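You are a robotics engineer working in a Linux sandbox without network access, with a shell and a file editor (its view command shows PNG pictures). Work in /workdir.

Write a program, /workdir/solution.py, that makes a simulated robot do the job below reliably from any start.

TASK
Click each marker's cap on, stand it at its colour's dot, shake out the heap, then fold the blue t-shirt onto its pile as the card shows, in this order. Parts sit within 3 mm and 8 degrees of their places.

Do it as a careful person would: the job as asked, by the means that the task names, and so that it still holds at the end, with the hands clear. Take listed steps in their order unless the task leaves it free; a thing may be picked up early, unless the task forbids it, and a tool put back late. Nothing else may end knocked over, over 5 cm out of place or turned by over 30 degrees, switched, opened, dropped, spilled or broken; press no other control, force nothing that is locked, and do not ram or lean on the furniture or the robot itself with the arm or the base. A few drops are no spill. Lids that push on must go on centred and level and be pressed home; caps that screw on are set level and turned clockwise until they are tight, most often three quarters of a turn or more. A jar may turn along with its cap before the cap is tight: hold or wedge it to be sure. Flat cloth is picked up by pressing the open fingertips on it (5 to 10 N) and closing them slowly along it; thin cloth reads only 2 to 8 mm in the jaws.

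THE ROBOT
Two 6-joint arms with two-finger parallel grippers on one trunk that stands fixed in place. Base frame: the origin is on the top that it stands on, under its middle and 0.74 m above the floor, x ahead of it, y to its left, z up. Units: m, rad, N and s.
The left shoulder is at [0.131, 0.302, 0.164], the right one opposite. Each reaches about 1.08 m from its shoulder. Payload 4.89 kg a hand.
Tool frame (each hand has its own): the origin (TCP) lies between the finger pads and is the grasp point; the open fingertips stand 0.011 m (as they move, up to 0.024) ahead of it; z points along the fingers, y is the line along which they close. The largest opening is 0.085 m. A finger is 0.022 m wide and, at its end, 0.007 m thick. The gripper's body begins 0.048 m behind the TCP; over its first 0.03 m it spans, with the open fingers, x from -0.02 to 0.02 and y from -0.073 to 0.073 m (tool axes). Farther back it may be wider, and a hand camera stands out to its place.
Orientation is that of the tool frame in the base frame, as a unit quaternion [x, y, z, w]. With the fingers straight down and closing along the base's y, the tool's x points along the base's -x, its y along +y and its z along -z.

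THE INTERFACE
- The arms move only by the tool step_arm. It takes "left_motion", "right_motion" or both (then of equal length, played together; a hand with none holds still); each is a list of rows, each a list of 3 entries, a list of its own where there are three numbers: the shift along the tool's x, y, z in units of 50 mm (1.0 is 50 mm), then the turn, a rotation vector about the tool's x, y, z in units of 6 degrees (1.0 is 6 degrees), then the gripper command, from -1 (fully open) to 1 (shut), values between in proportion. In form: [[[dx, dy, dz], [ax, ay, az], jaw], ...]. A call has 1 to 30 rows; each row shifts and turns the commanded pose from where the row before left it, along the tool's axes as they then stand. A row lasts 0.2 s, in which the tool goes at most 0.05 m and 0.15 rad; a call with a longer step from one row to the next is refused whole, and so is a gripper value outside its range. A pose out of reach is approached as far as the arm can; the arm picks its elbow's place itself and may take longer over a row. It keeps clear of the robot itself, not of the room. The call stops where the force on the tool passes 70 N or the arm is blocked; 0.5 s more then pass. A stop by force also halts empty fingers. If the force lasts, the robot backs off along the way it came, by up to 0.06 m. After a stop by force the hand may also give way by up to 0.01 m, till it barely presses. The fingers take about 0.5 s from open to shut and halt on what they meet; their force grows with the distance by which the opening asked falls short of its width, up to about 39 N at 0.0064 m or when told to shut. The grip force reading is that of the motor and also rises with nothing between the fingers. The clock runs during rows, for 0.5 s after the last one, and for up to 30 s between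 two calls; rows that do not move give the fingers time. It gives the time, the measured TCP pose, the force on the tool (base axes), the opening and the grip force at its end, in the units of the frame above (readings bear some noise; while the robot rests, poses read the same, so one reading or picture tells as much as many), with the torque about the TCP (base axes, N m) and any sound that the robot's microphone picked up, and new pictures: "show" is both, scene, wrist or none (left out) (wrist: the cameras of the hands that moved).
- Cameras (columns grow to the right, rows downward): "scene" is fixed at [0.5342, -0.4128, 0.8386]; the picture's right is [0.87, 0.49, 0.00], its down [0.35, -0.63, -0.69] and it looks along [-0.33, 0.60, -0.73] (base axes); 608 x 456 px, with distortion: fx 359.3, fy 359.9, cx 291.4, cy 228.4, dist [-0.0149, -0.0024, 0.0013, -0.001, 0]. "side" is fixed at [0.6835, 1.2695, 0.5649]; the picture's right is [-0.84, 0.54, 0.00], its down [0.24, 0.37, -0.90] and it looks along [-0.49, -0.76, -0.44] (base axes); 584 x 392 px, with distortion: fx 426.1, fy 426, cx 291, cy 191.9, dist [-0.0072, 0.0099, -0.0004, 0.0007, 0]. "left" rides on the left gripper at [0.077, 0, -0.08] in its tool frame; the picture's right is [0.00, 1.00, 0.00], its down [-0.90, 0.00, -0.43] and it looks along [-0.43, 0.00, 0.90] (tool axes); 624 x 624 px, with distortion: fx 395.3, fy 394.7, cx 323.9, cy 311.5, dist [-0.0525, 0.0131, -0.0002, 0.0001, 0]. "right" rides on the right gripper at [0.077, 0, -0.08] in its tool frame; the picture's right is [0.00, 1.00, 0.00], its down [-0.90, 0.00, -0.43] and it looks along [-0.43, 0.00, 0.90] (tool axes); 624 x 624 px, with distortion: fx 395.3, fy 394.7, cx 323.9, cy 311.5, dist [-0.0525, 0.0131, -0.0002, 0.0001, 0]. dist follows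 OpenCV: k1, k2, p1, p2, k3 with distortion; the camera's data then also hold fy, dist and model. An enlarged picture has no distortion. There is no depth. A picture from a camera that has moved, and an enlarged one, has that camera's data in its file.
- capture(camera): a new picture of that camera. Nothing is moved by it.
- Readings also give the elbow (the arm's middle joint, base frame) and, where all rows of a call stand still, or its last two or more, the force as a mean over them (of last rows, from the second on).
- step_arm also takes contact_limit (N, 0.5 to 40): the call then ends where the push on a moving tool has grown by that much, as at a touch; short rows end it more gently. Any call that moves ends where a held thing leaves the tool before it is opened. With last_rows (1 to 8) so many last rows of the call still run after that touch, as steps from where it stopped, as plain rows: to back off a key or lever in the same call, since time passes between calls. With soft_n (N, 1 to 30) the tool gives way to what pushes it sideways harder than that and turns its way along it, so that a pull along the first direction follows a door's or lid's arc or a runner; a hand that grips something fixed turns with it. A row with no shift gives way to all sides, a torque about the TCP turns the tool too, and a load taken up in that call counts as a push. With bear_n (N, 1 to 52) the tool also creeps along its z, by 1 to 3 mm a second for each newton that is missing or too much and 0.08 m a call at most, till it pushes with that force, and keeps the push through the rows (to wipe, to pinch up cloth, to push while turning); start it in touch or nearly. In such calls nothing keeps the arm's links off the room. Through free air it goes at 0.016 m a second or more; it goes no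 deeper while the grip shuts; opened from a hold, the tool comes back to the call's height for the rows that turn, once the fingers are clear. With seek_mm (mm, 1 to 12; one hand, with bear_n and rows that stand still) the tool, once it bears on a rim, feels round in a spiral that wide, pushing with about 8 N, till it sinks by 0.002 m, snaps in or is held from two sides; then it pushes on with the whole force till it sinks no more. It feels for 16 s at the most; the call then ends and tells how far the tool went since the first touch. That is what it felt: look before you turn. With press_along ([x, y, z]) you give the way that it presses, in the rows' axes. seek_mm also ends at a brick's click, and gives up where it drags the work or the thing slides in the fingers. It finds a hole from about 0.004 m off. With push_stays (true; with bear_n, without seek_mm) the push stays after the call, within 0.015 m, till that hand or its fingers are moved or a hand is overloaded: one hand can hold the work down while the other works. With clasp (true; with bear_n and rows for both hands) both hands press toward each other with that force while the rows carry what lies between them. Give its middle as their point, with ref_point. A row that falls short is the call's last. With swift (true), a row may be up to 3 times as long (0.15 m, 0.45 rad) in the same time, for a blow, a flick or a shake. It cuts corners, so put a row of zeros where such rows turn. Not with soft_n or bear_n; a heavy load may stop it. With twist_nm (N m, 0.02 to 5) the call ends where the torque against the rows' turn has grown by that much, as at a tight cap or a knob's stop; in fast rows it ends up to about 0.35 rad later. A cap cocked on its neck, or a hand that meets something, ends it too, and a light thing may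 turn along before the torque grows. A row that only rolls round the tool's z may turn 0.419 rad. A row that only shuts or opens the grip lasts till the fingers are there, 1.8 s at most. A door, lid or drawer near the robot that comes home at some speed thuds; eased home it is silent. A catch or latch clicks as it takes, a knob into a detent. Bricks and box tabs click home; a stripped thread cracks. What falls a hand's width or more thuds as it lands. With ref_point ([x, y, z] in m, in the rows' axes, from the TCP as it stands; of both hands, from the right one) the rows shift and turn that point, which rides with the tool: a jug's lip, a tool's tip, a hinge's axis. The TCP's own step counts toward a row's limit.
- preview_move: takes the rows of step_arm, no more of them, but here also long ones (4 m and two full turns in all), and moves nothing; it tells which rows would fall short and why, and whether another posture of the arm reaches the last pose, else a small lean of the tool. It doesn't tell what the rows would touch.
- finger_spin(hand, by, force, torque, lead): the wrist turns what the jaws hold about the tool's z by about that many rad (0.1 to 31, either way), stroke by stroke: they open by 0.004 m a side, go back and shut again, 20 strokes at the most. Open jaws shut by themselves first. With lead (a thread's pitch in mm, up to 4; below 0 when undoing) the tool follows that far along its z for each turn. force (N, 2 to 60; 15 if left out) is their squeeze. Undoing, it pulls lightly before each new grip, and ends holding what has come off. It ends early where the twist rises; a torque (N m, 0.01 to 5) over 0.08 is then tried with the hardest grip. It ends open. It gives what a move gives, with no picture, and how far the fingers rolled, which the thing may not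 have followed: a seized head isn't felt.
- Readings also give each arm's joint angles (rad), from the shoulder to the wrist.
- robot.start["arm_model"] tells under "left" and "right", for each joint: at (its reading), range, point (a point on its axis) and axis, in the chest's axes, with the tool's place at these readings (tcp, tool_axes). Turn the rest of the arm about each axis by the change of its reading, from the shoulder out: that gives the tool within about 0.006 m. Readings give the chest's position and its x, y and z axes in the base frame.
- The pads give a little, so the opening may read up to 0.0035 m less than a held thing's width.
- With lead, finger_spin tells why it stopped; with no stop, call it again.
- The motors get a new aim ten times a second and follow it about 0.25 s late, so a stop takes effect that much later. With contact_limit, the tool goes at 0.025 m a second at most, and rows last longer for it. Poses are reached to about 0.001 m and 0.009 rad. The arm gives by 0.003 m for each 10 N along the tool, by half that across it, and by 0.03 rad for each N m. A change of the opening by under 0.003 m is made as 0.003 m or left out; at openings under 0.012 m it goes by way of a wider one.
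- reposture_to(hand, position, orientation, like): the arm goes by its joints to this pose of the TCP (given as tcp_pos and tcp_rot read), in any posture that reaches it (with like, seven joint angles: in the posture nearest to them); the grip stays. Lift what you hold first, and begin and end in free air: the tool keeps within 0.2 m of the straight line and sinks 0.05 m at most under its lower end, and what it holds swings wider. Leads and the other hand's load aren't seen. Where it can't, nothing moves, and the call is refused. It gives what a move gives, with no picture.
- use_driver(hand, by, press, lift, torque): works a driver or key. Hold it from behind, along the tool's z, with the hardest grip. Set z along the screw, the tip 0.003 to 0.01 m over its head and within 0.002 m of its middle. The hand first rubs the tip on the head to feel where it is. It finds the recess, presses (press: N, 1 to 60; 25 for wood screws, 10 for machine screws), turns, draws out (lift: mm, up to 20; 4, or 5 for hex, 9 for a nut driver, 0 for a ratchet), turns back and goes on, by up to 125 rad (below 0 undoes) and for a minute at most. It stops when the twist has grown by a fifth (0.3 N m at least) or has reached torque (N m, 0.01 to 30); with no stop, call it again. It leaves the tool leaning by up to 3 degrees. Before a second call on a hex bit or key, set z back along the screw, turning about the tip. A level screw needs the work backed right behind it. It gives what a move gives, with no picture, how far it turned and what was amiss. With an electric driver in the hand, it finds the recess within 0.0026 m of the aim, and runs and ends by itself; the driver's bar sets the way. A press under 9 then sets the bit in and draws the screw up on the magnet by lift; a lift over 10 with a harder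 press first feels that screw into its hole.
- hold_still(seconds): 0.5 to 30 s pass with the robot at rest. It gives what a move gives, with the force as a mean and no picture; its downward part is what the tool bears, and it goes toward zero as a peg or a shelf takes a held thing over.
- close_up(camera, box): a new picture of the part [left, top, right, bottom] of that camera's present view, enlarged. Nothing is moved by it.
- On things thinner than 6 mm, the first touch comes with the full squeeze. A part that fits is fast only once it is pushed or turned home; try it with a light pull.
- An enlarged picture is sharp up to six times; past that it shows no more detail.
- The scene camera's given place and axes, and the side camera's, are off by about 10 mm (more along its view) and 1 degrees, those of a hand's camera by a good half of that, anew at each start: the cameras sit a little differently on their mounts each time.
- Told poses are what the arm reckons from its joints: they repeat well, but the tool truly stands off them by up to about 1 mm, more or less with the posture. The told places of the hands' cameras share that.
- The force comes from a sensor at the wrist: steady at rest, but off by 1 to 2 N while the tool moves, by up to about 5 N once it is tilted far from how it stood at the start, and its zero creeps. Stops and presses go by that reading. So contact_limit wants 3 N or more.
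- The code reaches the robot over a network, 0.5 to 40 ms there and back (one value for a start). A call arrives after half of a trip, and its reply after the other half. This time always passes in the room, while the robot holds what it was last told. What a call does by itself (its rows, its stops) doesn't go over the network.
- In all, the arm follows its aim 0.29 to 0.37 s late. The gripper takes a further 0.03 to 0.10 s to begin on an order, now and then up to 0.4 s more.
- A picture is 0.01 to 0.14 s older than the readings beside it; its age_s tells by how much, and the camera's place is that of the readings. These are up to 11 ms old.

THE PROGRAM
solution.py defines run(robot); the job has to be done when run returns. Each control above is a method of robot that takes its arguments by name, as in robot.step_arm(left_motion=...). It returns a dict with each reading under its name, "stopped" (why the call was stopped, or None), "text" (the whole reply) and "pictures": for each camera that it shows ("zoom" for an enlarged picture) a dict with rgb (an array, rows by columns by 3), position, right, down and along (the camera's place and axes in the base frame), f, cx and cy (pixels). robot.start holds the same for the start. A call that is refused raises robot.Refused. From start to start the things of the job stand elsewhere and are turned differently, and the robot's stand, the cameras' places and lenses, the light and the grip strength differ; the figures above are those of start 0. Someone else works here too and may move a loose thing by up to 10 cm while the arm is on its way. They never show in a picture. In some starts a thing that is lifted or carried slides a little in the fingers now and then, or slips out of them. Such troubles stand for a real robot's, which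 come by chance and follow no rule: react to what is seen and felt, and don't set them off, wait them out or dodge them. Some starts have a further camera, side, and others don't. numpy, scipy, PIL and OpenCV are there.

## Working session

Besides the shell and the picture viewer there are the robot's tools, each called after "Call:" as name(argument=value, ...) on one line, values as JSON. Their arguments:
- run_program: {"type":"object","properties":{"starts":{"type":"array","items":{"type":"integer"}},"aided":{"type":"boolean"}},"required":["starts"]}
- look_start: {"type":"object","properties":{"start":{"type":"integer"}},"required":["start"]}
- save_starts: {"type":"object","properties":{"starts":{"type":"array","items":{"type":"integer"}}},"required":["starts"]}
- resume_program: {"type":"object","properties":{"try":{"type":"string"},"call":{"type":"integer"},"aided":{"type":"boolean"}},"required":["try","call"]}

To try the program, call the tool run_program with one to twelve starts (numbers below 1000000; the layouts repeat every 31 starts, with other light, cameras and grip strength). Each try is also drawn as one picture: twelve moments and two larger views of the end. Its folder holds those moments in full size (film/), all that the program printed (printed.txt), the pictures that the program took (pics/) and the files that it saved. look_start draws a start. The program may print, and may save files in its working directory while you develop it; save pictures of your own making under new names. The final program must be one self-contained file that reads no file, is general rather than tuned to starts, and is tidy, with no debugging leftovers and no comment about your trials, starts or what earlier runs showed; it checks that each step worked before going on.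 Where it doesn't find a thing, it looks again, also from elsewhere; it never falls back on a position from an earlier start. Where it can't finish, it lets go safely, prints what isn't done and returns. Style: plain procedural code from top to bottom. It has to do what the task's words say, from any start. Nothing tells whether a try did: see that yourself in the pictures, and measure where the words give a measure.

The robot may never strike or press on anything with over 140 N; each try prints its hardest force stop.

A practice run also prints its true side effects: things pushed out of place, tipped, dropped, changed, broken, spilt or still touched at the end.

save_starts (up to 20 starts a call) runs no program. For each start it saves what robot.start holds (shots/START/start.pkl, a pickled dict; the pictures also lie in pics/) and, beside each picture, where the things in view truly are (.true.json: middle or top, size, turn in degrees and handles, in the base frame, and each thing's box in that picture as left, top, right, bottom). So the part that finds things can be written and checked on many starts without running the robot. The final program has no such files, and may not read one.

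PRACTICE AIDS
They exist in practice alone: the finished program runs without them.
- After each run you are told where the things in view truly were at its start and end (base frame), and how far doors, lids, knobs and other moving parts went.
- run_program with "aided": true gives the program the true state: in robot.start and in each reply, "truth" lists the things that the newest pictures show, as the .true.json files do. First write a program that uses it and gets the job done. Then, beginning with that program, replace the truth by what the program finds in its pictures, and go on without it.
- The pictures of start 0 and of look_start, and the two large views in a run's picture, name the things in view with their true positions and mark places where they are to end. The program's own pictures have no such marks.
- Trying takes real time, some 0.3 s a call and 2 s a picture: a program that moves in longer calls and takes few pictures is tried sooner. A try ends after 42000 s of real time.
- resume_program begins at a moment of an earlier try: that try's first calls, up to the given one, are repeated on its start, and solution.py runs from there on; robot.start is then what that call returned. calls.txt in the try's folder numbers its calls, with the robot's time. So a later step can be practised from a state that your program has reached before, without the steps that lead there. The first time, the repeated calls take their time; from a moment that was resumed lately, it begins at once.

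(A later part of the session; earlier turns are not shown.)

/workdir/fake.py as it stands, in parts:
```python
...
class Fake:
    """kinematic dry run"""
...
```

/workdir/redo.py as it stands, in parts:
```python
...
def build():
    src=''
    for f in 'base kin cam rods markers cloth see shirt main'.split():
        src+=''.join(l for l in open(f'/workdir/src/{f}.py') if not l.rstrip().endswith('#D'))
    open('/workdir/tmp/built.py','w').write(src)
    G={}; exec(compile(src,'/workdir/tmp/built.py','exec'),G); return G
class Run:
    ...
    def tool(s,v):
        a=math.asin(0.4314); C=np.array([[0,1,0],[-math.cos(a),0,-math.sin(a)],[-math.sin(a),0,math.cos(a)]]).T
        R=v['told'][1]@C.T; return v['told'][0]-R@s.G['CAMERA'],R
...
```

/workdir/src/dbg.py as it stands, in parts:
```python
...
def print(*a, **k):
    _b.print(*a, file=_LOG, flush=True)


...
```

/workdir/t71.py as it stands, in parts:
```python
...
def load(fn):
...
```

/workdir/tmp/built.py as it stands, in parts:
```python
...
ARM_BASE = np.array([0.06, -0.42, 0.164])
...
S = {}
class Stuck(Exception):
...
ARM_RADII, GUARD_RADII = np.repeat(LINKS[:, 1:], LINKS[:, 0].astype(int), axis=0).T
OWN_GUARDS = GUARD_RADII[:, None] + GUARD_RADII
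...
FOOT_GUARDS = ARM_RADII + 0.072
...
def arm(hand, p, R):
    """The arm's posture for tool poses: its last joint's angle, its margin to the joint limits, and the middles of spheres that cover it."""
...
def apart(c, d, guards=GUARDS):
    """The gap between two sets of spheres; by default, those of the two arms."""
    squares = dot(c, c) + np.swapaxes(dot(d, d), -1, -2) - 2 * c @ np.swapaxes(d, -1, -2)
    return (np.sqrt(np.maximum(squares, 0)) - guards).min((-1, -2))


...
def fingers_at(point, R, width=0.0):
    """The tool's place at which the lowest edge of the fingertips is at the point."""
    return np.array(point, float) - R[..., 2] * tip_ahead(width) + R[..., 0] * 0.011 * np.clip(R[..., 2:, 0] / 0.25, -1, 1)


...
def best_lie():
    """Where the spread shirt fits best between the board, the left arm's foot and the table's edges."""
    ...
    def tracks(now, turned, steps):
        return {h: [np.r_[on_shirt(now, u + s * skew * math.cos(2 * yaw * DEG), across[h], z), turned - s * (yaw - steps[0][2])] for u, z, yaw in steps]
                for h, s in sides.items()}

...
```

```bash
cd /workdir && cat redo.py | head -80; cat > t108.py <<'E'
from redo import *
import pickle
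np.set_printoptions(precision=3,suppress=True,linewidth=250)
G=build(); globals().update({k:v for k,v in G.items() if k[0]!='_'})
def parts(margin,c):
    (x, y, z), r, (low, high) = np.moveaxis(c[..., :-1, :], -1, 0), ARM_RADII[:-1], S["table"]
    bases = np.hypot(np.hypot(c[..., 0] - ARM_BASE[0], np.abs(c[..., 1]) + ARM_BASE[1]), np.maximum(c[..., 2] - 0.18, 0)) - FOOT_GUARDS
    card = np.hypot(np.maximum(0.89 * x + 0.45 * z + 0.027, z - 0.285).clip(0), (np.abs(y - S["shift"][1] - 0.18) - 0.275).clip(0)) - r
    return dict(m=margin/2,wall=(x-low[0]-r).min(),z=(z + 0.04 * (y > high[1] + r)-r).min(),base=bases[20:].min(),card=card[13:].min(),it=apart(c[..., 26:, :], c[..., :11, :], OWN_GUARDS[26:, :11]))
for name,k in [('089_start288',407),('089_start280',348),('089_start308',357)]:
    sh,L=pickle.load(open(f'tmp/maps_{name}.pkl','rb')); _,m,lie,*_=[x for x in L if x[0]==k][0]
    g=G
    f=Fake(0,g); f.thick=0.003; g['S'].clear(); g['begin'](f); g['place_room'](g['DOTS']+sh)
    print(name,sh,lie,S['table'].ravel(),best_lie())
    def pinch_(tracks,closing,*a):
        legs=g['plan']({h:[t[0]+0.07*g['Z']]+t for h,t in tracks.items()},closing)
        first=math.atan2(closing['left'][1],closing['left'][0])*57.3+90
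        for leg,pt in zip(legs[1:4],tracks['left']):
            pt=np.r_[pt,0][:4]
            print(' pt',pt,'right',leg[-1]['right'][0])
            for tilt in (-30,-15,0,15,30,45,58):
                row=[]
                for off in (-200,-180,-160,-40,-20,0,20,40):
                    R=tool(first+pt[3]+off,tilt); p=fingers_at(pt[:3],R); _,mg,c=arm('left',p,R); d=parts(mg,c); d['oth']=apart(c,arm('right',*leg[-1]['right'])[2])
                    w=min(d,key=d.get); row.append(f'{w:>4}{d[w]*1000:5.0f}')
                print('  ',f'{tilt:3d}',' |'.join(row))
        raise Done
    g['pinch']=pinch_
    try: g['fold_side'](m,lie,-1)
    except Done: pass
E
python t108.py
```

```text
import sys,glob,json,os,re,cv2,numpy as np,traceback,math
from scipy.spatial.transform import Rotation as Rot
from fake import Fake
def build():
    src=''
    for f in 'base kin cam rods markers cloth see shirt main'.split():
        src+=''.join(l for l in open(f'/workdir/src/{f}.py') if not l.rstrip().endswith('#D'))
    open('/workdir/tmp/built.py','w').write(src)
    G={}; exec(compile(src,'/workdir/tmp/built.py','exec'),G); return G
class Run:
    def __init__(s,name,G=None):
        s.dr=glob.glob('/workdir/runs/'+name)[0]; s.G=G=G or build(); s.st=int(re.search(r'start(\d+)',s.dr)[1])
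        s.files=sorted(glob.glob(s.dr+'/pics/*.png'),key=lambda f:int(os.path.basename(f).split('_')[0]))
        s.num=[int(os.path.basename(f).split('_')[0]) for f in s.files]
        s.fake=Fake(s.st%31,G); G['S'].clear(); G['begin'](s.fake)
        views=[]; seen_left=False
        for k,f in zip(s.num,s.files):
            if k==0: continue
            if 'left' in f: seen_left=True
            elif seen_left: break
            views.append(s.view(k))
        G['fit_mounts'](views); G['place_room'](G['dots_middle']())
        S=G['S']
        S['block moved']=-G['Y']*max(0,S['shift'][1]-0.01-S['shift'][0]/3)
        S['dots']={c:d+S['block moved'] for c,d in S['dots'].items()}
        for c in G['COLOURS']: S['rods'][c,'standing']=G['standing_rod'](c)
    def info(s,k): return json.load(open(s.files[s.num.index(k)][:-3]+'json'))
    def hand(s,k): return 'left' if 'left' in os.path.basename(s.files[s.num.index(k)]) else 'right'
    def view(s,k):
        f=s.files[s.num.index(k)]; d=s.info(k); d['rgb']=np.ascontiguousarray(cv2.imread(f)[:,:,::-1])
        return s.G['view'](d,s.hand(k))
    def put(s,hand,p,R,w=0.085):
        r=s.fake.r=dict(s.fake.r); r[hand+'_tcp_pos']=list(p); r[hand+'_tcp_rot']=Rot.from_matrix(R).as_quat().tolist(); r[hand+'_gripper_width']=w; s.G['S']['last']=r
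    def tool(s,v):
        a=math.asin(0.4314); C=np.array([[0,1,0],[-math.cos(a),0,-math.sin(a)],[-math.sin(a),0,math.cos(a)]]).T
        R=v['told'][1]@C.T; return v['told'][0]-R@s.G['CAMERA'],R
    def glance(s,k,pile=True):
        v=s.view(k); G=s.G; s.put(v['hand'],*s.tool(v))
        s.put(*(('right',*G['rest']()) if v['hand']=='left' else ('left',*G['ASIDE'])))
        return dict(v,hidden=G['hidden_in'](v,pile))
    def inspections(s):
        return [k for k in s.num if k and s.hand(k)=='left' and s.info(k)['position'][2]>0.55]
    def map(s,k,z=0.003):
        return s.G['cloth_map']([s.glance(k),s.glance(s.num[s.num.index(k)+1])],z)
class Done(Exception): pass
if __name__=='__main__':
    np.set_printoptions(precision=3,suppress=True,linewidth=200)
    r=Run(sys.argv[1]); G=r.G; S=G['S']; print('shift',S['shift'],'best',G['best_lie']())
    def stop(*a): raise Done
    G['inspect']=stop; G['hanging_length']=stop
    opt=G['options']; last=[None]
    def options(hand,point,*a): last[0]=(hand,point); return opt(hand,point,*a)
    G['options']=options; r.fake.thick=0.003
    for k in [int(a) for a in sys.argv[2:]] or r.inspections():
        m=r.map(k); lie,share,widest=G['flatness'](m); print('==',k,lie*[1,1,57.3],f'share {share:.2f} widest {widest:.3f} shoulder y',G['on_shirt'](lie,*G['HALF_SHIRT'][5])[1].round(3))
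        keep=dict(r.fake.r)
        for step,*facts in list(G['next_steps'](m,[]))[:int(os.environ.get('N',3))]:
            r.fake.r=S['last']=dict(keep)
            try: step(*facts); res='ok'
            except Done: res='ok'
            except G['Stuck'] as e: res=f"STUCK {e} {[f.name for f in traceback.extract_tb(e.__traceback__)][1:]} {last[0]}"
            print('  ',step.__name__,facts[1]*([1,1,57.3] if step.__name__!='shake_out' else 1),facts[2:],res)
089_start288 [0.  0.1 0. ] [0.31  0.369 1.752] [-0.33 -0.53  0.52  0.9 ] [0.349 0.4   1.85 ]
 pt [0.006 0.652 0.    0.   ] right [0.18  0.355 0.024]
   -30  oth   17 |   m  -63 |card    8 |   m -328 |   m -326 |   m -171 |   m -119 |  it  -47
   -15  oth   20 |   m  -60 | oth   30 |   m  -76 |   m  -85 |   m  -81 |   m  -61 |  it  -37
     0   it  -13 |   m  -56 |  it  -13 |  it  -13 |  it  -13 |  it  -13 |  it  -13 |  it  -13
    15    m  -85 |   m  -81 |   m  -61 | oth   16 | oth   20 | oth   25 |  it   20 |  it   20
    30    m -326 |   m -171 |   m -119 | oth    9 | oth   17 |card   16 |card    8 |card   19
    45    m -678 |   m -766 |   m -119 | oth    5 | oth   14 |card   25 |card  -26 |card  -43
    58    m-1089 |   m-1094 | oth  -70 | oth    2 | oth   13 |   z   21 |card  -13 |card  -48
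 pt [  0.141   0.69    0.125 -35.   ] right [0.225 0.358 0.073]
   -30  oth  -37 |   m  -65 | oth  -13 | oth  -39 | oth  -78 | oth  -58 | oth  -49 | oth  -64
   -15  oth  -32 |   m  -63 | oth  -19 | oth  -25 | oth  -34 | oth  -39 | oth  -38 | oth  -41
     0  oth  -25 |   m  -61 | oth  -25 | oth  -25 | oth  -25 | oth  -25 | oth  -25 | oth  -25
    15  oth  -34 |   m  -58 | oth  -38 | oth  -37 | oth  -32 | oth  -26 | oth  -19 | oth  -12
    30  oth  -78 | oth  -58 | oth  -49 | oth  -49 | oth  -37 | oth  -26 | oth  -13 | oth    0
    45    m -111 | oth  -76 | oth  -71 | oth  -60 | oth  -46 | oth  -28 | oth  -10 | oth    6
    58    m -256 |   m -219 | oth  -81 | oth  -65 | oth  -52 | oth  -33 | oth  -10 | oth    9
 pt [  0.278   0.715   0.014 -70.   ] right [0.273 0.367 0.038]
   -30  oth  -33 | oth  -36 | oth  -35 | oth  -10 |  it  -30 | oth  -33 | oth  -34 | oth  -29
   -15  oth  -35 | oth  -36 | oth  -35 | oth  -31 | oth  -33 | oth  -35 | oth  -36 | oth  -34
     0  oth  -36 | oth  -36 | oth  -36 | oth  -36 | oth  -36 | oth  -36 | oth  -36 | oth  -36
    15  oth  -33 | oth  -35 | oth  -36 | oth  -34 | oth  -35 | oth  -36 | oth  -35 | oth  -34
    30   it  -30 | oth  -33 | oth  -34 | oth  -30 | oth  -33 | oth  -36 | oth  -35 | oth  -31
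    45    m -131 |   m  -92 |  it  -32 | oth  -28 | oth  -31 | oth  -35 | oth  -35 | oth  -28
    58    m -500 |   m -464 |   m  -57 | oth  -27 | oth  -30 | oth  -35 | oth  -34 | oth  -26
089_start280 [-0. -0.  0.] [0.328 0.314 1.743] [-0.33 -0.63  0.52  0.8 ] [0.347 0.34  1.815]
 pt [0.026 0.6   0.    0.   ] right [0.173 0.308 0.026]
   -30  oth   29 |   m  -21 |   m  -44 |   m -338 |   m -360 |   m -406 |   m -153 |   m -104
   -15   it    3 |  it   -0 |   m  -29 |   m -262 |   m -211 |   m -100 |   m  -93 |   m  -84
     0    m  -49 |   m  -49 |   m  -49 |   m  -49 |   m  -49 |  it  -49 |  it  -64 |  it  -52
    15    m -211 |   m -100 |   m  -93 |  it   -2 |  it  -17 |  it  -33 |  it  -51 |  it  -61
    30    m -360 |   m -406 |   m -153 | oth   20 |  it   23 |  it    6 |  it  -17 |  it  -42
    45    m -769 |   m -759 |   m -722 | oth   14 | oth   26 | oth   37 |  it   20 |   m  -15
    58    m-1030 |   m-1058 |   m -125 | oth   12 |   z   21 |   z   21 |   z   21 |   m  -27
 pt [  0.162   0.637   0.126 -35.   ] right [0.238 0.311 0.087]
   -30  oth  -15 |   m  -65 | oth   18 |  it  -80 |  it  -81 | oth  -75 | oth  -41 | oth  -50
   -15  oth   -9 |   m  -63 | oth   11 | oth  -45 | oth  -51 | oth  -37 | oth  -31 | oth  -28
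     0  oth  -12 |   m  -61 | oth  -12 | oth  -12 | oth  -12 | oth  -12 | oth  -12 | oth  -12
    15  oth  -51 |   m  -57 | oth  -31 | oth  -17 | oth   -9 | oth    1 | oth   11 | oth   13
    30  oth  -53 | oth  -75 | oth  -41 | oth  -28 | oth  -15 | oth    1 | oth   18 | oth   35
    45    m -123 | oth -106 | oth  -55 | oth  -34 | oth  -18 | oth    1 | oth   23 |  it   32
    58    m -213 |   m -158 | oth  -59 | oth  -42 | oth  -21 | oth    1 | oth   25 |  it   31
 pt [  0.3     0.661   0.014 -70.   ] right [0.308 0.319 0.036]
   -30  oth   19 |   m  -53 | oth   17 |  it  -46 |   m  -67 |   m  -50 |  it  -17 |  it   25
   -15  oth   17 |   m  -47 | oth   16 | oth   21 | oth   18 | oth   16 | oth   16 | oth   18
     0  oth   16 |   m  -42 | oth   16 | oth   16 | oth   16 | oth   16 | oth   16 | oth   16
    15  oth   18 |   m  -36 | oth   16 | oth   18 | oth   17 | oth   16 | oth   16 | oth   18
    30    m  -67 |   m  -50 |  it  -17 | oth   24 | oth   19 | oth   17 | oth   17 | oth   20
    45    m -662 |   m -118 |  it  -39 | oth   30 | oth   24 | oth   18 | oth   17 | oth   21
    58    m -540 |   m -536 |  it  -33 | oth   32 | oth   26 | oth   20 | oth   18 | oth   22
089_start308 [-0.   -0.05  0.  ] [0.319 0.265 1.617] [-0.33 -0.68  0.52  0.75] [0.345 0.31  1.78 ]
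 pt [0.057 0.588 0.    0.   ] right [0.154 0.286 0.026]
   -30  oth   36 |   m  -13 |   m  -58 |   m -230 |   m -382 |   m -409 |   m -130 |   m -110
   -15   it   -9 |  it  -12 |   m  -50 |   m -183 |   m -216 |   m -238 |   m  -79 |   m  -87
     0    m  -53 |   m  -53 |   m  -53 |   m  -53 |  it  -54 |  it  -63 |  it  -65 |  it  -59
    15    m -216 |   m -238 |   m  -79 |  it  -19 |  it  -34 |  it  -51 |  it  -73 |  it  -79
    30    m -382 |   m -409 |   m -130 |  it   20 |  it    6 |  it  -13 |  it  -37 |  it  -64
    45    m -750 |   m -745 |   m -540 | oth   21 | oth   33 |  it   29 |  it    1 |  it  -34
    58    m -998 |   m-1039 |   m -141 | oth   19 |   z   21 |   z   21 |   z   21 |  it   -4
 pt [  0.195   0.607   0.125 -35.   ] right [0.229 0.288 0.096]
   -30  oth  -20 |   m  -57 | oth    4 |  it  -85 |  it  -80 | oth  -83 | oth  -50 | oth  -60
   -15  oth  -30 |   m  -51 | oth  -23 | oth -101 | oth  -94 | oth  -59 | oth  -49 | oth  -42
     0  oth  -44 |   m  -44 | oth  -44 | oth  -44 | oth  -44 | oth  -44 | oth  -44 | oth  -44
    15  oth  -94 | oth  -59 | oth  -49 | oth  -33 | oth  -30 | oth  -27 | oth  -23 | oth  -21
    30  oth  -65 | oth  -83 | oth  -50 | oth  -34 | oth  -20 | oth   -4 | oth    4 | oth   13
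    45    m -122 |   m  -67 | oth  -69 | oth  -40 | oth  -23 | oth   -3 | oth   20 |  it   17
    58    m -217 |   m -163 | oth  -63 | oth  -45 | oth  -25 | oth   -3 | oth   23 |  it   16
 pt [  0.333   0.614   0.014 -70.   ] right [0.304 0.285 0.038]
   -30  oth   14 |   m  -64 | oth   20 |   m  -56 |   m  -74 |   m  -53 |  it  -17 | oth   19
   -15  oth   14 |   m  -62 | oth   18 |  it   20 |  it   15 | oth   16 | oth   14 | oth   14
     0  oth   16 |   m  -60 | oth   16 | oth   16 | oth   16 | oth   16 | oth   16 | oth   16
    15   it   15 |   m  -58 | oth   14 | oth   14 | oth   14 | oth   16 | oth   18 | oth   20
    30    m  -74 |   m  -56 |  it  -17 | oth   15 | oth   14 | oth   16 | oth   20 | oth   26
    45    m -257 |   m -112 |  it  -37 | oth   16 | oth   14 | oth   16 | oth   21 | oth   27
    58    m -641 |   m -493 |  it  -25 | oth   17 | oth   14 | oth   16 | oth   22 | oth   28
```

```bash
cd /workdir && cat t104.py; python t104.py 084 089
```

```text
"""flat / one / strip, upper part, in the flat's frame"""
from redo import *
import pickle
np.set_printoptions(precision=3,suppress=True,linewidth=200)
G=build(); globals().update({k:v for k,v in G.items() if k[0]!='_'}); begin(Fake(0,G))
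ims=[]
def crop(m,lie):
    grid=on_shirt(lie,*np.mgrid[0.52:0.2:-0.0015,-0.125:0.125:0.0015]); q=((grid[...,:2]-CORNER)/CELL).astype(np.float32)
    im=cv2.remap(m['rgb'],q[...,1],q[...,0],cv2.INTER_CUBIC)[:,:,::-1].copy(); im=cv2.convertScaleAbs(im,alpha=190/np.median(im[60:,50:-50,0]))
    for w in (-0.1,0,0.1): cv2.line(im,(int((w+0.125)/0.0015),0),(int((w+0.125)/0.0015),45),(0,255,255),1)
    return im
for f in sorted(sum([glob.glob('tmp/maps_'+a+'*') for a in sys.argv[1:]],[])):
    sh,L=pickle.load(open(f,'rb')); place_room(DOTS+sh)
    for i in range(len(L)-2):
        A=[len(x[1]['points'])*CELL**2 for x in L[i:i+3]]
        if L[i][3]>0.84 and 0.12<A[1]<0.15 and A[2]<0.105:
            lie=L[i][2]; u,w=outline([1,-1])[0].T
            l1,_=refine(L[i+1][1],lie,np.c_[u,np.clip(w,0.002-crease(u),1)]); l2,_=refine(L[i+2][1],l1,np.c_[u,np.clip(w,0.002-crease(u),crease(u)-0.002)])
            m=L[i+2][1]; neck,miss=find_collar(m,l2); off=in_shirt(l2,on_shirt(neck,NECK,0))[1]
            e=lambda m,l,u,s: in_shirt(l,edge_at(m,on_shirt(l,u,s*0.1),s*ways(l)[1],0))[1]
            print(f[9:-4].replace('_start',' '),L[i][0],sh[:2].round(2),f'ang {lie[2]/DEG:.0f} x {lie[0]:.3f} share {L[i][3]:.2f} | inner edge',np.array([e(L[i+1][1],l1,u,-1) for u in (0.03,0.15,0.28,0.36,0.43)]),f'| collar {off:.3f} miss {miss:.4f}',np.array([e(m,l2,0.43,s)-off for s in (-1,1)]))
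            im=np.hstack([crop(L[i+1][1],l1),crop(m,l2)]); cv2.putText(im,f[9:-4].replace('_start',' ')+f' {L[i][0]}',(3,205),0,0.5,(0,255,255),1); ims.append(im)
n=5; ims+=[np.zeros_like(ims[0])]*(-len(ims)%n)
cv2.imwrite('tmp/a.png',np.vstack([np.hstack(ims[i:i+n]) for i in range(0,len(ims),n)]))
084 248 310 [-0. -0.] ang 99 x 0.341 share 0.95 | inner edge [-0.086 -0.094 -0.094 -0.097 -0.097] | collar -0.004 miss 0.0022 [-0.094  0.103]
084 251 411 [0.05 0.05] ang 100 x 0.369 share 0.92 | inner edge [-0.085 -0.095 -0.095 -0.098 -0.101] | collar 0.002 miss 0.0023 [-0.101  0.095]
084 252 417 [-0.   0.1] ang 98 x 0.328 share 0.96 | inner edge [-0.088 -0.093 -0.093 -0.094 -0.097] | collar -0.004 miss 0.0020 [-0.09   0.102]
084 254 355 [0. 0.] ang 91 x 0.295 share 0.95 | inner edge [-0.082 -0.092 -0.087 -0.094 -0.096] | collar -0.004 miss 0.0023 [-0.093  0.096]
084 256 333 [-0.   0.1] ang 101 x 0.319 share 0.95 | inner edge [-0.088 -0.09  -0.091 -0.094 -0.098] | collar -0.001 miss 0.0025 [-0.093  0.099]
084 258 416 [0.  0.1] ang 102 x 0.331 share 0.91 | inner edge [-0.084 -0.092 -0.094 -0.094 -0.094] | collar -0.004 miss 0.0022 [-0.089  0.099]
084 259 319 [0.  0.1] ang 102 x 0.348 share 0.92 | inner edge [-0.079 -0.091 -0.096 -0.097 -0.094] | collar 0.002 miss 0.0024 [-0.099  0.098]
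084 260 318 [0.05 0.05] ang 103 x 0.385 share 0.99 | inner edge [-0.088 -0.095 -0.095 -0.097 -0.099] | collar 0.002 miss 0.0020 [-0.099  0.094]
084 264 350 [-0.  0.] ang 100 x 0.331 share 0.99 | inner edge [-0.085 -0.093 -0.096 -0.095 -0.091] | collar 0.008 miss 0.0015 [-0.098  0.084]
084 270 559 [-0.   0.1] ang 108 x 0.345 share 0.90 | inner edge [-0.087 -0.093 -0.096 -0.097 -0.099] | collar 0.008 miss 0.0018 [-0.103  0.09 ]
089 280 348 [-0. -0.] ang 100 x 0.328 share 0.98 | inner edge [-0.082 -0.092 -0.097 -0.097 -0.096] | collar 0.008 miss 0.0014 [-0.108  0.092]
089 281 525 [0.05 0.05] ang 103 x 0.391 share 0.97 | inner edge [-0.084 -0.089 -0.098 -0.098 -0.097] | collar 0.005 miss 0.0015 [-0.104  0.096]
089 281 718 [0.05 0.05] ang 103 x 0.386 share 0.85 | inner edge [-0.085 -0.092 -0.094 -0.095 -0.097] | collar 0.010 miss 0.0032 [-0.107  0.089]
089 284 326 [-0. -0.] ang 101 x 0.322 share 0.97 | inner edge [-0.083 -0.091 -0.095 -0.098 -0.09 ] | collar 0.005 miss 0.0017 [-0.1    0.093]
089 286 309 [0. 0.] ang 99 x 0.342 share 0.96 | inner edge [-0.083 -0.093 -0.094 -0.096 -0.095] | collar -0.001 miss 0.0015 [-0.097  0.102]
089 288 407 [0.  0.1] ang 100 x 0.310 share 0.92 | inner edge [-0.089 -0.087 -0.092 -0.094 -0.098] | collar -0.021 miss 0.0020 [-0.082  0.127]
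089 288 567 [0.  0.1] ang 102 x 0.313 share 0.90 | inner edge [-0.089 -0.086 -0.088 -0.093 -0.1  ] | collar -0.025 miss 0.0022 [-0.074  0.13 ]
089 292 608 [ 0.  -0.1] ang 106 x 0.335 share 0.92 | inner edge [-0.088 -0.093 -0.095 -0.094 -0.1  ] | collar 0.016 miss 0.0023 [-0.116  0.083]
089 294 484 [-0.  0.] ang 100 x 0.341 share 0.95 | inner edge [-0.08  -0.094 -0.097 -0.098 -0.097] | collar 0.005 miss 0.0024 [-0.102  0.092]
089 296 351 [-0. -0.] ang 102 x 0.339 share 0.95 | inner edge [-0.082 -0.087 -0.098 -0.096 -0.097] | collar 0.016 miss 0.0013 [-0.108  0.081]
089 298 348 [-0.   0.1] ang 105 x 0.356 share 0.96 | inner edge [-0.09  -0.095 -0.1   -0.099 -0.097] | collar 0.008 miss 0.0020 [-0.106  0.091]
089 302 395 [-0.   0.1] ang 101 x 0.345 share 0.96 | inner edge [-0.085 -0.093 -0.094 -0.092 -0.09 ] | collar -0.013 miss 0.0017 [-0.082  0.109]
089 302 766 [-0.   0.1] ang 109 x 0.332 share 0.91 | inner edge [-0.086 -0.09  -0.089 -0.093 -0.099] | collar -0.013 miss 0.0018 [-0.084  0.108]
089 308 357 [-0.   -0.05] ang 93 x 0.319 share 0.97 | inner edge [-0.076 -0.091 -0.094 -0.096 -0.096] | collar 0.002 miss 0.0014 [-0.099  0.096]
089 308 619 [-0.   -0.05] ang 105 x 0.344 share 0.90 | inner edge [-0.09  -0.09  -0.095 -0.098 -0.099] | collar 0.029 miss 0.0026 [-0.128  0.071]
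089 308 774 [-0.   -0.05] ang 103 x 0.337 share 0.88 | inner edge [-0.088 -0.091 -0.092 -0.096 -0.097] | collar -0.003 miss 0.0025 [-0.096  0.096]
089 331 348 [ 0.  -0.1] ang 88 x 0.279 share 0.92 | inner edge [-0.07  -0.089 -0.097 -0.097 -0.094] | collar 0.005 miss 0.0023 [-0.101  0.092]
```

View /workdir/tmp/a.png

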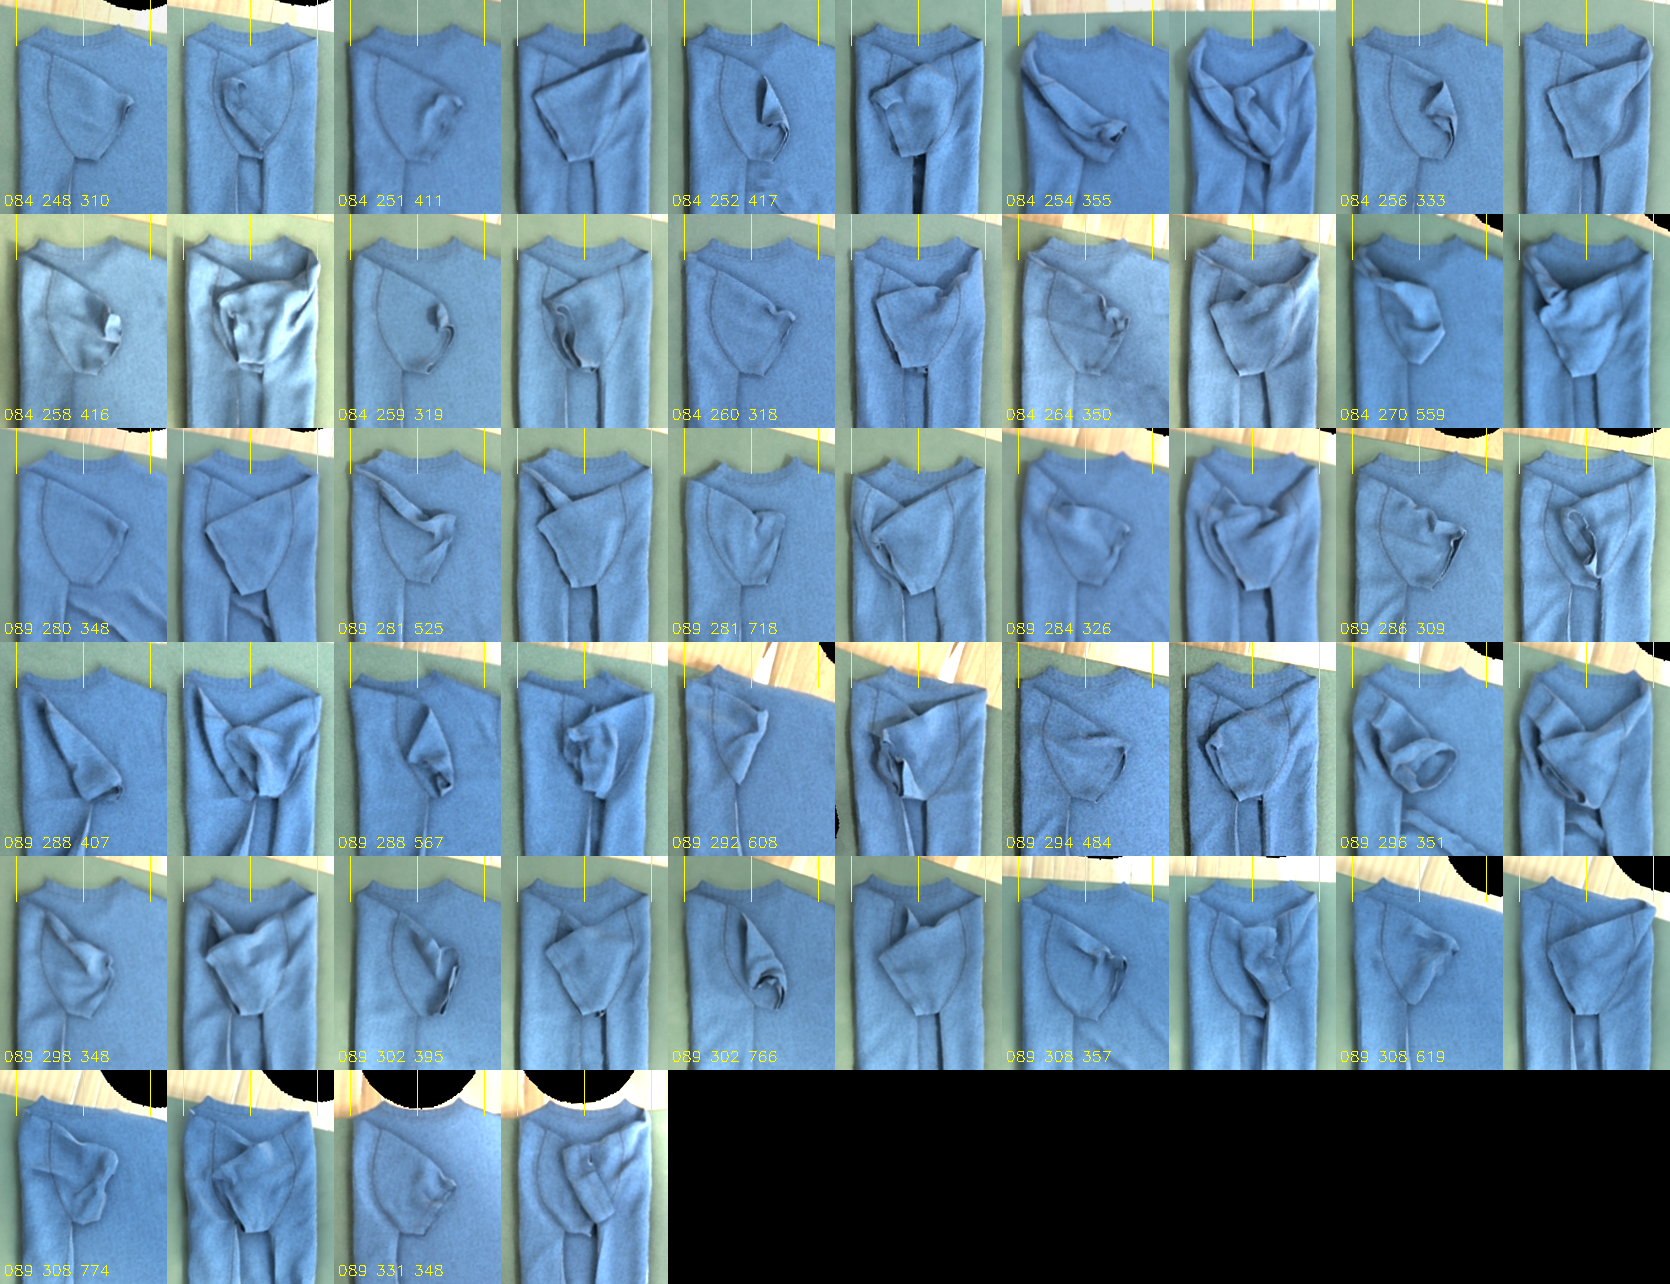

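```bash
cd /workdir && cat src/dbg.py src/b5.py src/b4.py; cat mk.sh; cat dry2.py
```

```text
import time as _time, os as _os, re as _re, builtins as _b
_T0 = _time.time()
_m = _re.search(r"start(\d+)", _os.getcwd())
START = int(_m.group(1)) if _m else int(_os.environ.get("START", 0))
np.set_printoptions(precision=3, suppress=True, linewidth=200)
_LOG = open("log.txt", "w") if _m else None


def print(*a, **k):
    _b.print(*a, file=_LOG, flush=True)


def say(tag=""):
    r = S["last"]
    print(f"[{tag}] t={r['time']} wall={_time.time() - _T0:.0f}", *[f"| {h[0]} {np.round(r[h + '_tcp_pos'], 3).tolist()} F{r[h + '_contact_force']} w{r[h + '_gripper_width']:.4f}" for h in HANDS])


def shot(*cams):
    out = None
    for c in cams:
        r = S["robot"].capture(camera=c)
        for t in r.get("truth") or []:
            if t["name"] == "blue t-shirt":
                out = t
    if out:
        print("   truth", out["own_corners"], out["neck"], out["lies_open"], out["top_z"])
    return out


_call = call


def call(name, **kw):
    r = _call(name, **kw)
    extra = [l for l in r["text"].splitlines() if not _re.match(r"(time|left_|right_|chest|stopped in row|left joints|right joints|head pan|stops so far)", l)]
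    if extra and _LOG:
        print("   ##", name, " | ".join(extra)[:300], [np.round(np.r_[r[h + "_tcp_pos"], r[h + "_tcp_rot"]], 3).tolist() for h in HANDS] if "meet" in r["text"] else "")
    return r


import pickle as _pickle
_count = [0]
_snap = snap
TRUTH = [None]


def snap(hand, tag=""):
    r = S["robot"].capture(camera=hand)
    v = view(r["pictures"][hand], hand)
    t = [t for t in r.get("truth") or [] if t["name"] == "blue t-shirt"]
    TRUTH[0] = t[0] if t else None
    v["truth"] = r.get("truth")
    if tag:
        _count[0] += 1
        if t:
            print("   truth", tag, t[0].get("own_corners"), t[0].get("neck"), t[0].get("lies_open"), t[0].get("top_z"))
        if _LOG:
            _pickle.dump(dict(v=v, truth=TRUTH[0], shift=S["shift"], poses={h: pose(h) for h in HANDS}, all=r.get("truth")), open(f"v{_count[0]:02d}_{tag}.pkl", "wb"))
    return v


def fake_markers():
    for colour in COLOURS:
        S["rods"][colour, "standing"] = dict(kind="standing", colour=colour, length=0.142, centre=at(S["dots"][colour] - 0.0283 * X, 0.088), axis=Z)


def quick_setup():
    if _LOG:
        set_up_cameras()
    else:
        T = {t["name"]: t for t in S["robot"].start["truth"]}
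        S["shift"] = at(np.array(T["class board"]["centre"][:2]) - [0.285, -0.002], 0)
        S["table"] = np.array([[-0.33, -0.63], [0.52, 0.80]]) + S["shift"][:2]
        S["dots"] = {c: vec(0.1475, 0.048 + 0.04 * k, 0.049) + S["shift"] for k, c in enumerate(COLOURS)}
        park("left"); park("right")
    fake_markers()


def keep(tag, views):
    _count[0] += 1
    t = TRUTH[0]
    say(tag)
    if t:
        print("   truth", tag, {k: v for k, v in t.items() if k not in ("name", "box", "centre")})
    if _LOG:
        _pickle.dump(dict(views=views, v=views and views[0], truth=t, shift=S["shift"], mount=S["mount"], poses={h: pose(h) for h in HANDS}), open(f"v{_count[0]:02d}_{tag}.pkl", "wb"))


def resume_setup(path):
    d = _pickle.load(open("/workdir/runs/" + path, "rb"))
    S["shift"] = d["shift"]
    S["table"] = np.array([[-0.33, -0.63], [0.52, 0.80]]) + S["shift"][:2]
    for v in d["views"]:
        place, axes = v["told"]
        S["mount"][v["hand"]] = np.r_[axes.T @ (v["place"] - place), cv2.Rodrigues(axes.T @ v["axes"])[0].ravel()]
    S["mount"].update(d.get("mount", {}))
    S["dots"] = {c: vec(0.1475, 0.048 + 0.04 * k, 0.049) + S["shift"] for k, c in enumerate(COLOURS)}
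    fake_markers()
    pretend_slid()
    for h in HANDS:
        S["jaw"][h] = 1.0 if opening(h) < 0.012 else jaw_of(opening(h))


def pretend_slid():
    S["block moved"] = -Y * max(0, S["shift"][1] - 0.01 - S["shift"][0] / 3)
    for rod in S["rods"].values():
        rod["centre"] = rod["centre"] + S["block moved"]


_FILM = []


def film(tag, cams=HANDS, box=(130, 190, 520, 580)):
    if not _LOG or not cams:
        return
    for c in sorted(cams, key=str):
        if c in HANDS:
            im = S["robot"].capture(camera=c)["pictures"][c]["rgb"][box[1]:box[3], box[0]:box[2]]
        else:
            im = S["robot"].close_up(camera=c[0], box=list(c[1]))["pictures"]["zoom"]["rgb"]
        im = cv2.resize(np.ascontiguousarray(im[:, :, ::-1]), (260, 260), interpolation=cv2.INTER_AREA)
        cv2.putText(im, f"{tag} {c[0]}"[:30], (3, 14), 0, 0.45, (0, 255, 255), 1)
        _FILM.append(im)
    n = 6
    rows = _FILM + [np.zeros_like(_FILM[0])] * (-len(_FILM) % n)
    cv2.imwrite("sheet.png", np.vstack([np.hstack(rows[i:i + n]) for i in range(0, len(rows), n)]))


RUN = int(_re.search(r"runs/(\d+)", _os.getcwd()).group(1)) if _m else int(_os.environ.get("RUN", 0))


def old_map(path, z=0.003):
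    resume_setup(path)
    return cloth_map(_pickle.load(open("/workdir/runs/" + path, "rb"))["views"], z)


def guarded(f):
    try:
        f()
    except Exception as e:
        import traceback
        print("CRASH", traceback.format_exc()[-700:])
        say("end")


def truth(tag, hand="left"):
    snap(hand)
    t = TRUTH[0]
    print("   truth", tag, *(f"{h[0]} {tip_of(h)} {lean_of(h).round()}" for h in HANDS), *([t["own_corners"][:2], t["neck"], t["top_z"], t["corners"]] if t else []))


def oblique():
    approach({"right": lookout("right", vec(0.35, 0.081, 0.06) + S["shift"], 0.36, (100, 120, 80), ASIDE, (65, 55))})
    v = snap("right")
    if _LOG:
        cv2.imwrite("oblique.png", v["rgb"][:, :, ::-1])


def more_views(tag):
    views = []
    for heading, tilt in [(180, 25), (150, 12), (105, 25)]:
        approach({"right": lookout("right", vec(0.35, 0.081, 0.06) + S["shift"], 0.33, (heading, heading + 15), ASIDE, (tilt, tilt + 10))})
        views.append(glance("right", False))
    keep(tag, views)


def failed(e):
    import traceback
    print("STUCK", e, [f.name for f in traceback.extract_tb(e.__traceback__)][1:], S["last"]["time"])


def true_rods(tag):
    r = S["robot"].capture(camera="scene")
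    print("   true", tag, *[f"{t['name']} {t['centre']} {t.get('tilt')}" for t in r.get("truth") or [] if "marker" in t["name"]], sep=" | ")


V = {"facing": float(_os.environ.get("FACING", 75))}


def prepare():
    S["dice"] = np.random.default_rng(START)
    global PATIENCE
    PATIENCE = 620, 860


ORDER = [186 + k for k in (4, 8, 9, 10, 11, 19, 22, 23, 13, 2, 0, 1)]


def run(robot):
    begin(robot)
    prepare()
    n = ORDER.index(START) if START in ORDER else int(_os.environ.get("N", 0))
    def one(step, *facts):
        S["tag"] = {shake_out: "diag", spread: "flat"}[step]
        if not attempt(step, *facts):
            S["tag"] = "stuck"
            attempt(put_shirt_down)
            attempt(release, 0.04, HANDS)
        return inspect()
    def job():
        quick_setup()
        pretend_slid()
        find_pile()
        V["facing"] = (35, 75)[n % 2]
        m = one(shake_out, *find_heap())
        for k in range(4):
            V["facing"] = (125, 75)[n // 2 % 2]
            found = next((f for f in next_steps(m, []) if f[0] in (spread, shake_out)), None)
            m = one(*(found if found and k != 1 else (shake_out, *any_hold(m, 310))))
        next(next_steps(m, []), None)
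    guarded(job)


_check_pile = check_pile


def check_pile():
    V["checks"] = V.get("checks", 0) + 1
    _check_pile()
    print("VERDICT ok", S["last"]["time"])
    if V["checks"] == 1 and S["last"]["time"] < 480:
        raise Stuck("forced")


def run(robot):
    global PATIENCE
    begin(robot)
    prepare()
    PATIENCE = 620, 680
    def job():
        quick_setup()
        pretend_slid()
        try:
            fold_shirt()
            print("RESULT ok")
        except Stuck:
            pass
    guarded(job)
#!/bin/bash
cd /workdir/src; cat "$@" > ../solution.py
"""kinematic dry run of the cloth steps with drawn maps"""
import sys, os, numpy as np, traceback, cv2
from fake import Fake
np.set_printoptions(precision=3,suppress=True,linewidth=200)
for n in sys.argv[1:]:
    os.environ['START']=n
    G={}
    exec(open('solution.py').read(),G)
    f=Fake(int(n)%31,G); f.thick=0.007
    tags=[]
    G['keep']=lambda tag,views: tags.append(tag)
    G['film']=lambda *a: None
    G['say']=lambda t='': print('!!',tags[-1],t) if t[:5] in ('pinch','slide') else None
    G['print']=lambda *a: print('!!',*a) if a[0] in ('CRASH','STUCK','failed') else None
    G['find_print']=lambda m: np.zeros(2) if (tags[-1] in ('diag','pile','bare') or (os.environ.get('FLIP') and tags.count('flat')==1)) else None
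    def relief(views,grid):
        h=np.full(grid.shape[:2],0.07); h[-30:]=0.06; h[20,20]=float(os.environ.get('BUMP',0.09)); return h
    G['relief']=relief
    def cloth_map(views,z,limit=0,G=G,tags=tags):
        S=G['S']; sh=S['shift']; tag=tags[-1]; H=G['HALF_SHIRT']; full=np.vstack([H,(H*[1,-1])[::-1]]); lie=G['best_lie'](); W=0.098
        if tag=='stuck': return None
        if tag=='heap': poly=np.array([(-.04,.87),(.14,.92),(.13,1.04),(-0.02,1.01)])+sh[:2]+[float(os.environ.get('HX',0)),0]
        elif tag=='tail': poly=np.array([(.47,.05),(.4,.3),(.25,.3),(.38,.04)])+[sh[0],max(.31,.31+sh[1])]
        elif tag in('pile','bare'): poly=np.array([(-1,-1),(1,-1),(1,1),(-1,1)])*[.122,.1075]+[.35,.081]+sh[:2]
        else:
            if tag=='diag': lie=np.array([.174+sh[0]+.27*max(sh[1],0),max(.29,.27+sh[1])+.03,1.36+max(sh[1],0)]); full=np.vstack([H[1:],(H*[1,-1])[:4:-1]])
            if tag=='flat' and os.environ.get('RIM'): lie=lie-[0.02,G['from_rim'](lie)+0.02,0.14]
            if tag=='one': full=np.clip(full,[-1,-W],[1,1])
            if tag in('strip','dragged'): full=np.clip(full,[-1,-W],[1,W])
            if tag=='half': full=np.clip(full,[.235,-W],[1,W])
            if tag in('half','dragged'): lie=np.r_[G['on_shirt']((0.346+sh[0]+float(os.environ.get('NX',0)),0.312+sh[1],1.6),-0.476,0)[:2],1.6]
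            poly=G['on_shirt'](lie,*full.T)[:,:2]
        body=np.zeros(G['CELLS'],np.uint8); cv2.fillPoly(body,[((poly-G['CORNER'])/0.002)[:,::-1].round().astype(np.int32)],1); body=body>0
        nd=G['ndimage']
        return dict(rgb=np.zeros((*body.shape,3),np.uint8),seen=np.ones_like(body),body=body,points=G['CORNER']+0.002*np.argwhere(body),outside=np.where(body,.5-nd.distance_transform_edt(body),nd.distance_transform_edt(~body)-.5)*.002)
    G['cloth_map']=cloth_map
    def hl(G=G):
        G['approach']({"right": G['lookout']("right", G['at'](G['tip_of']('left'), 0.3), 0.5, (90, 75, 105), None, (80, 70, 60))}); return 0.45
    G['hanging_length']=hl
    print('!! start',n)
    G['run'](f)
    print('!! time',f.r['time'])
```

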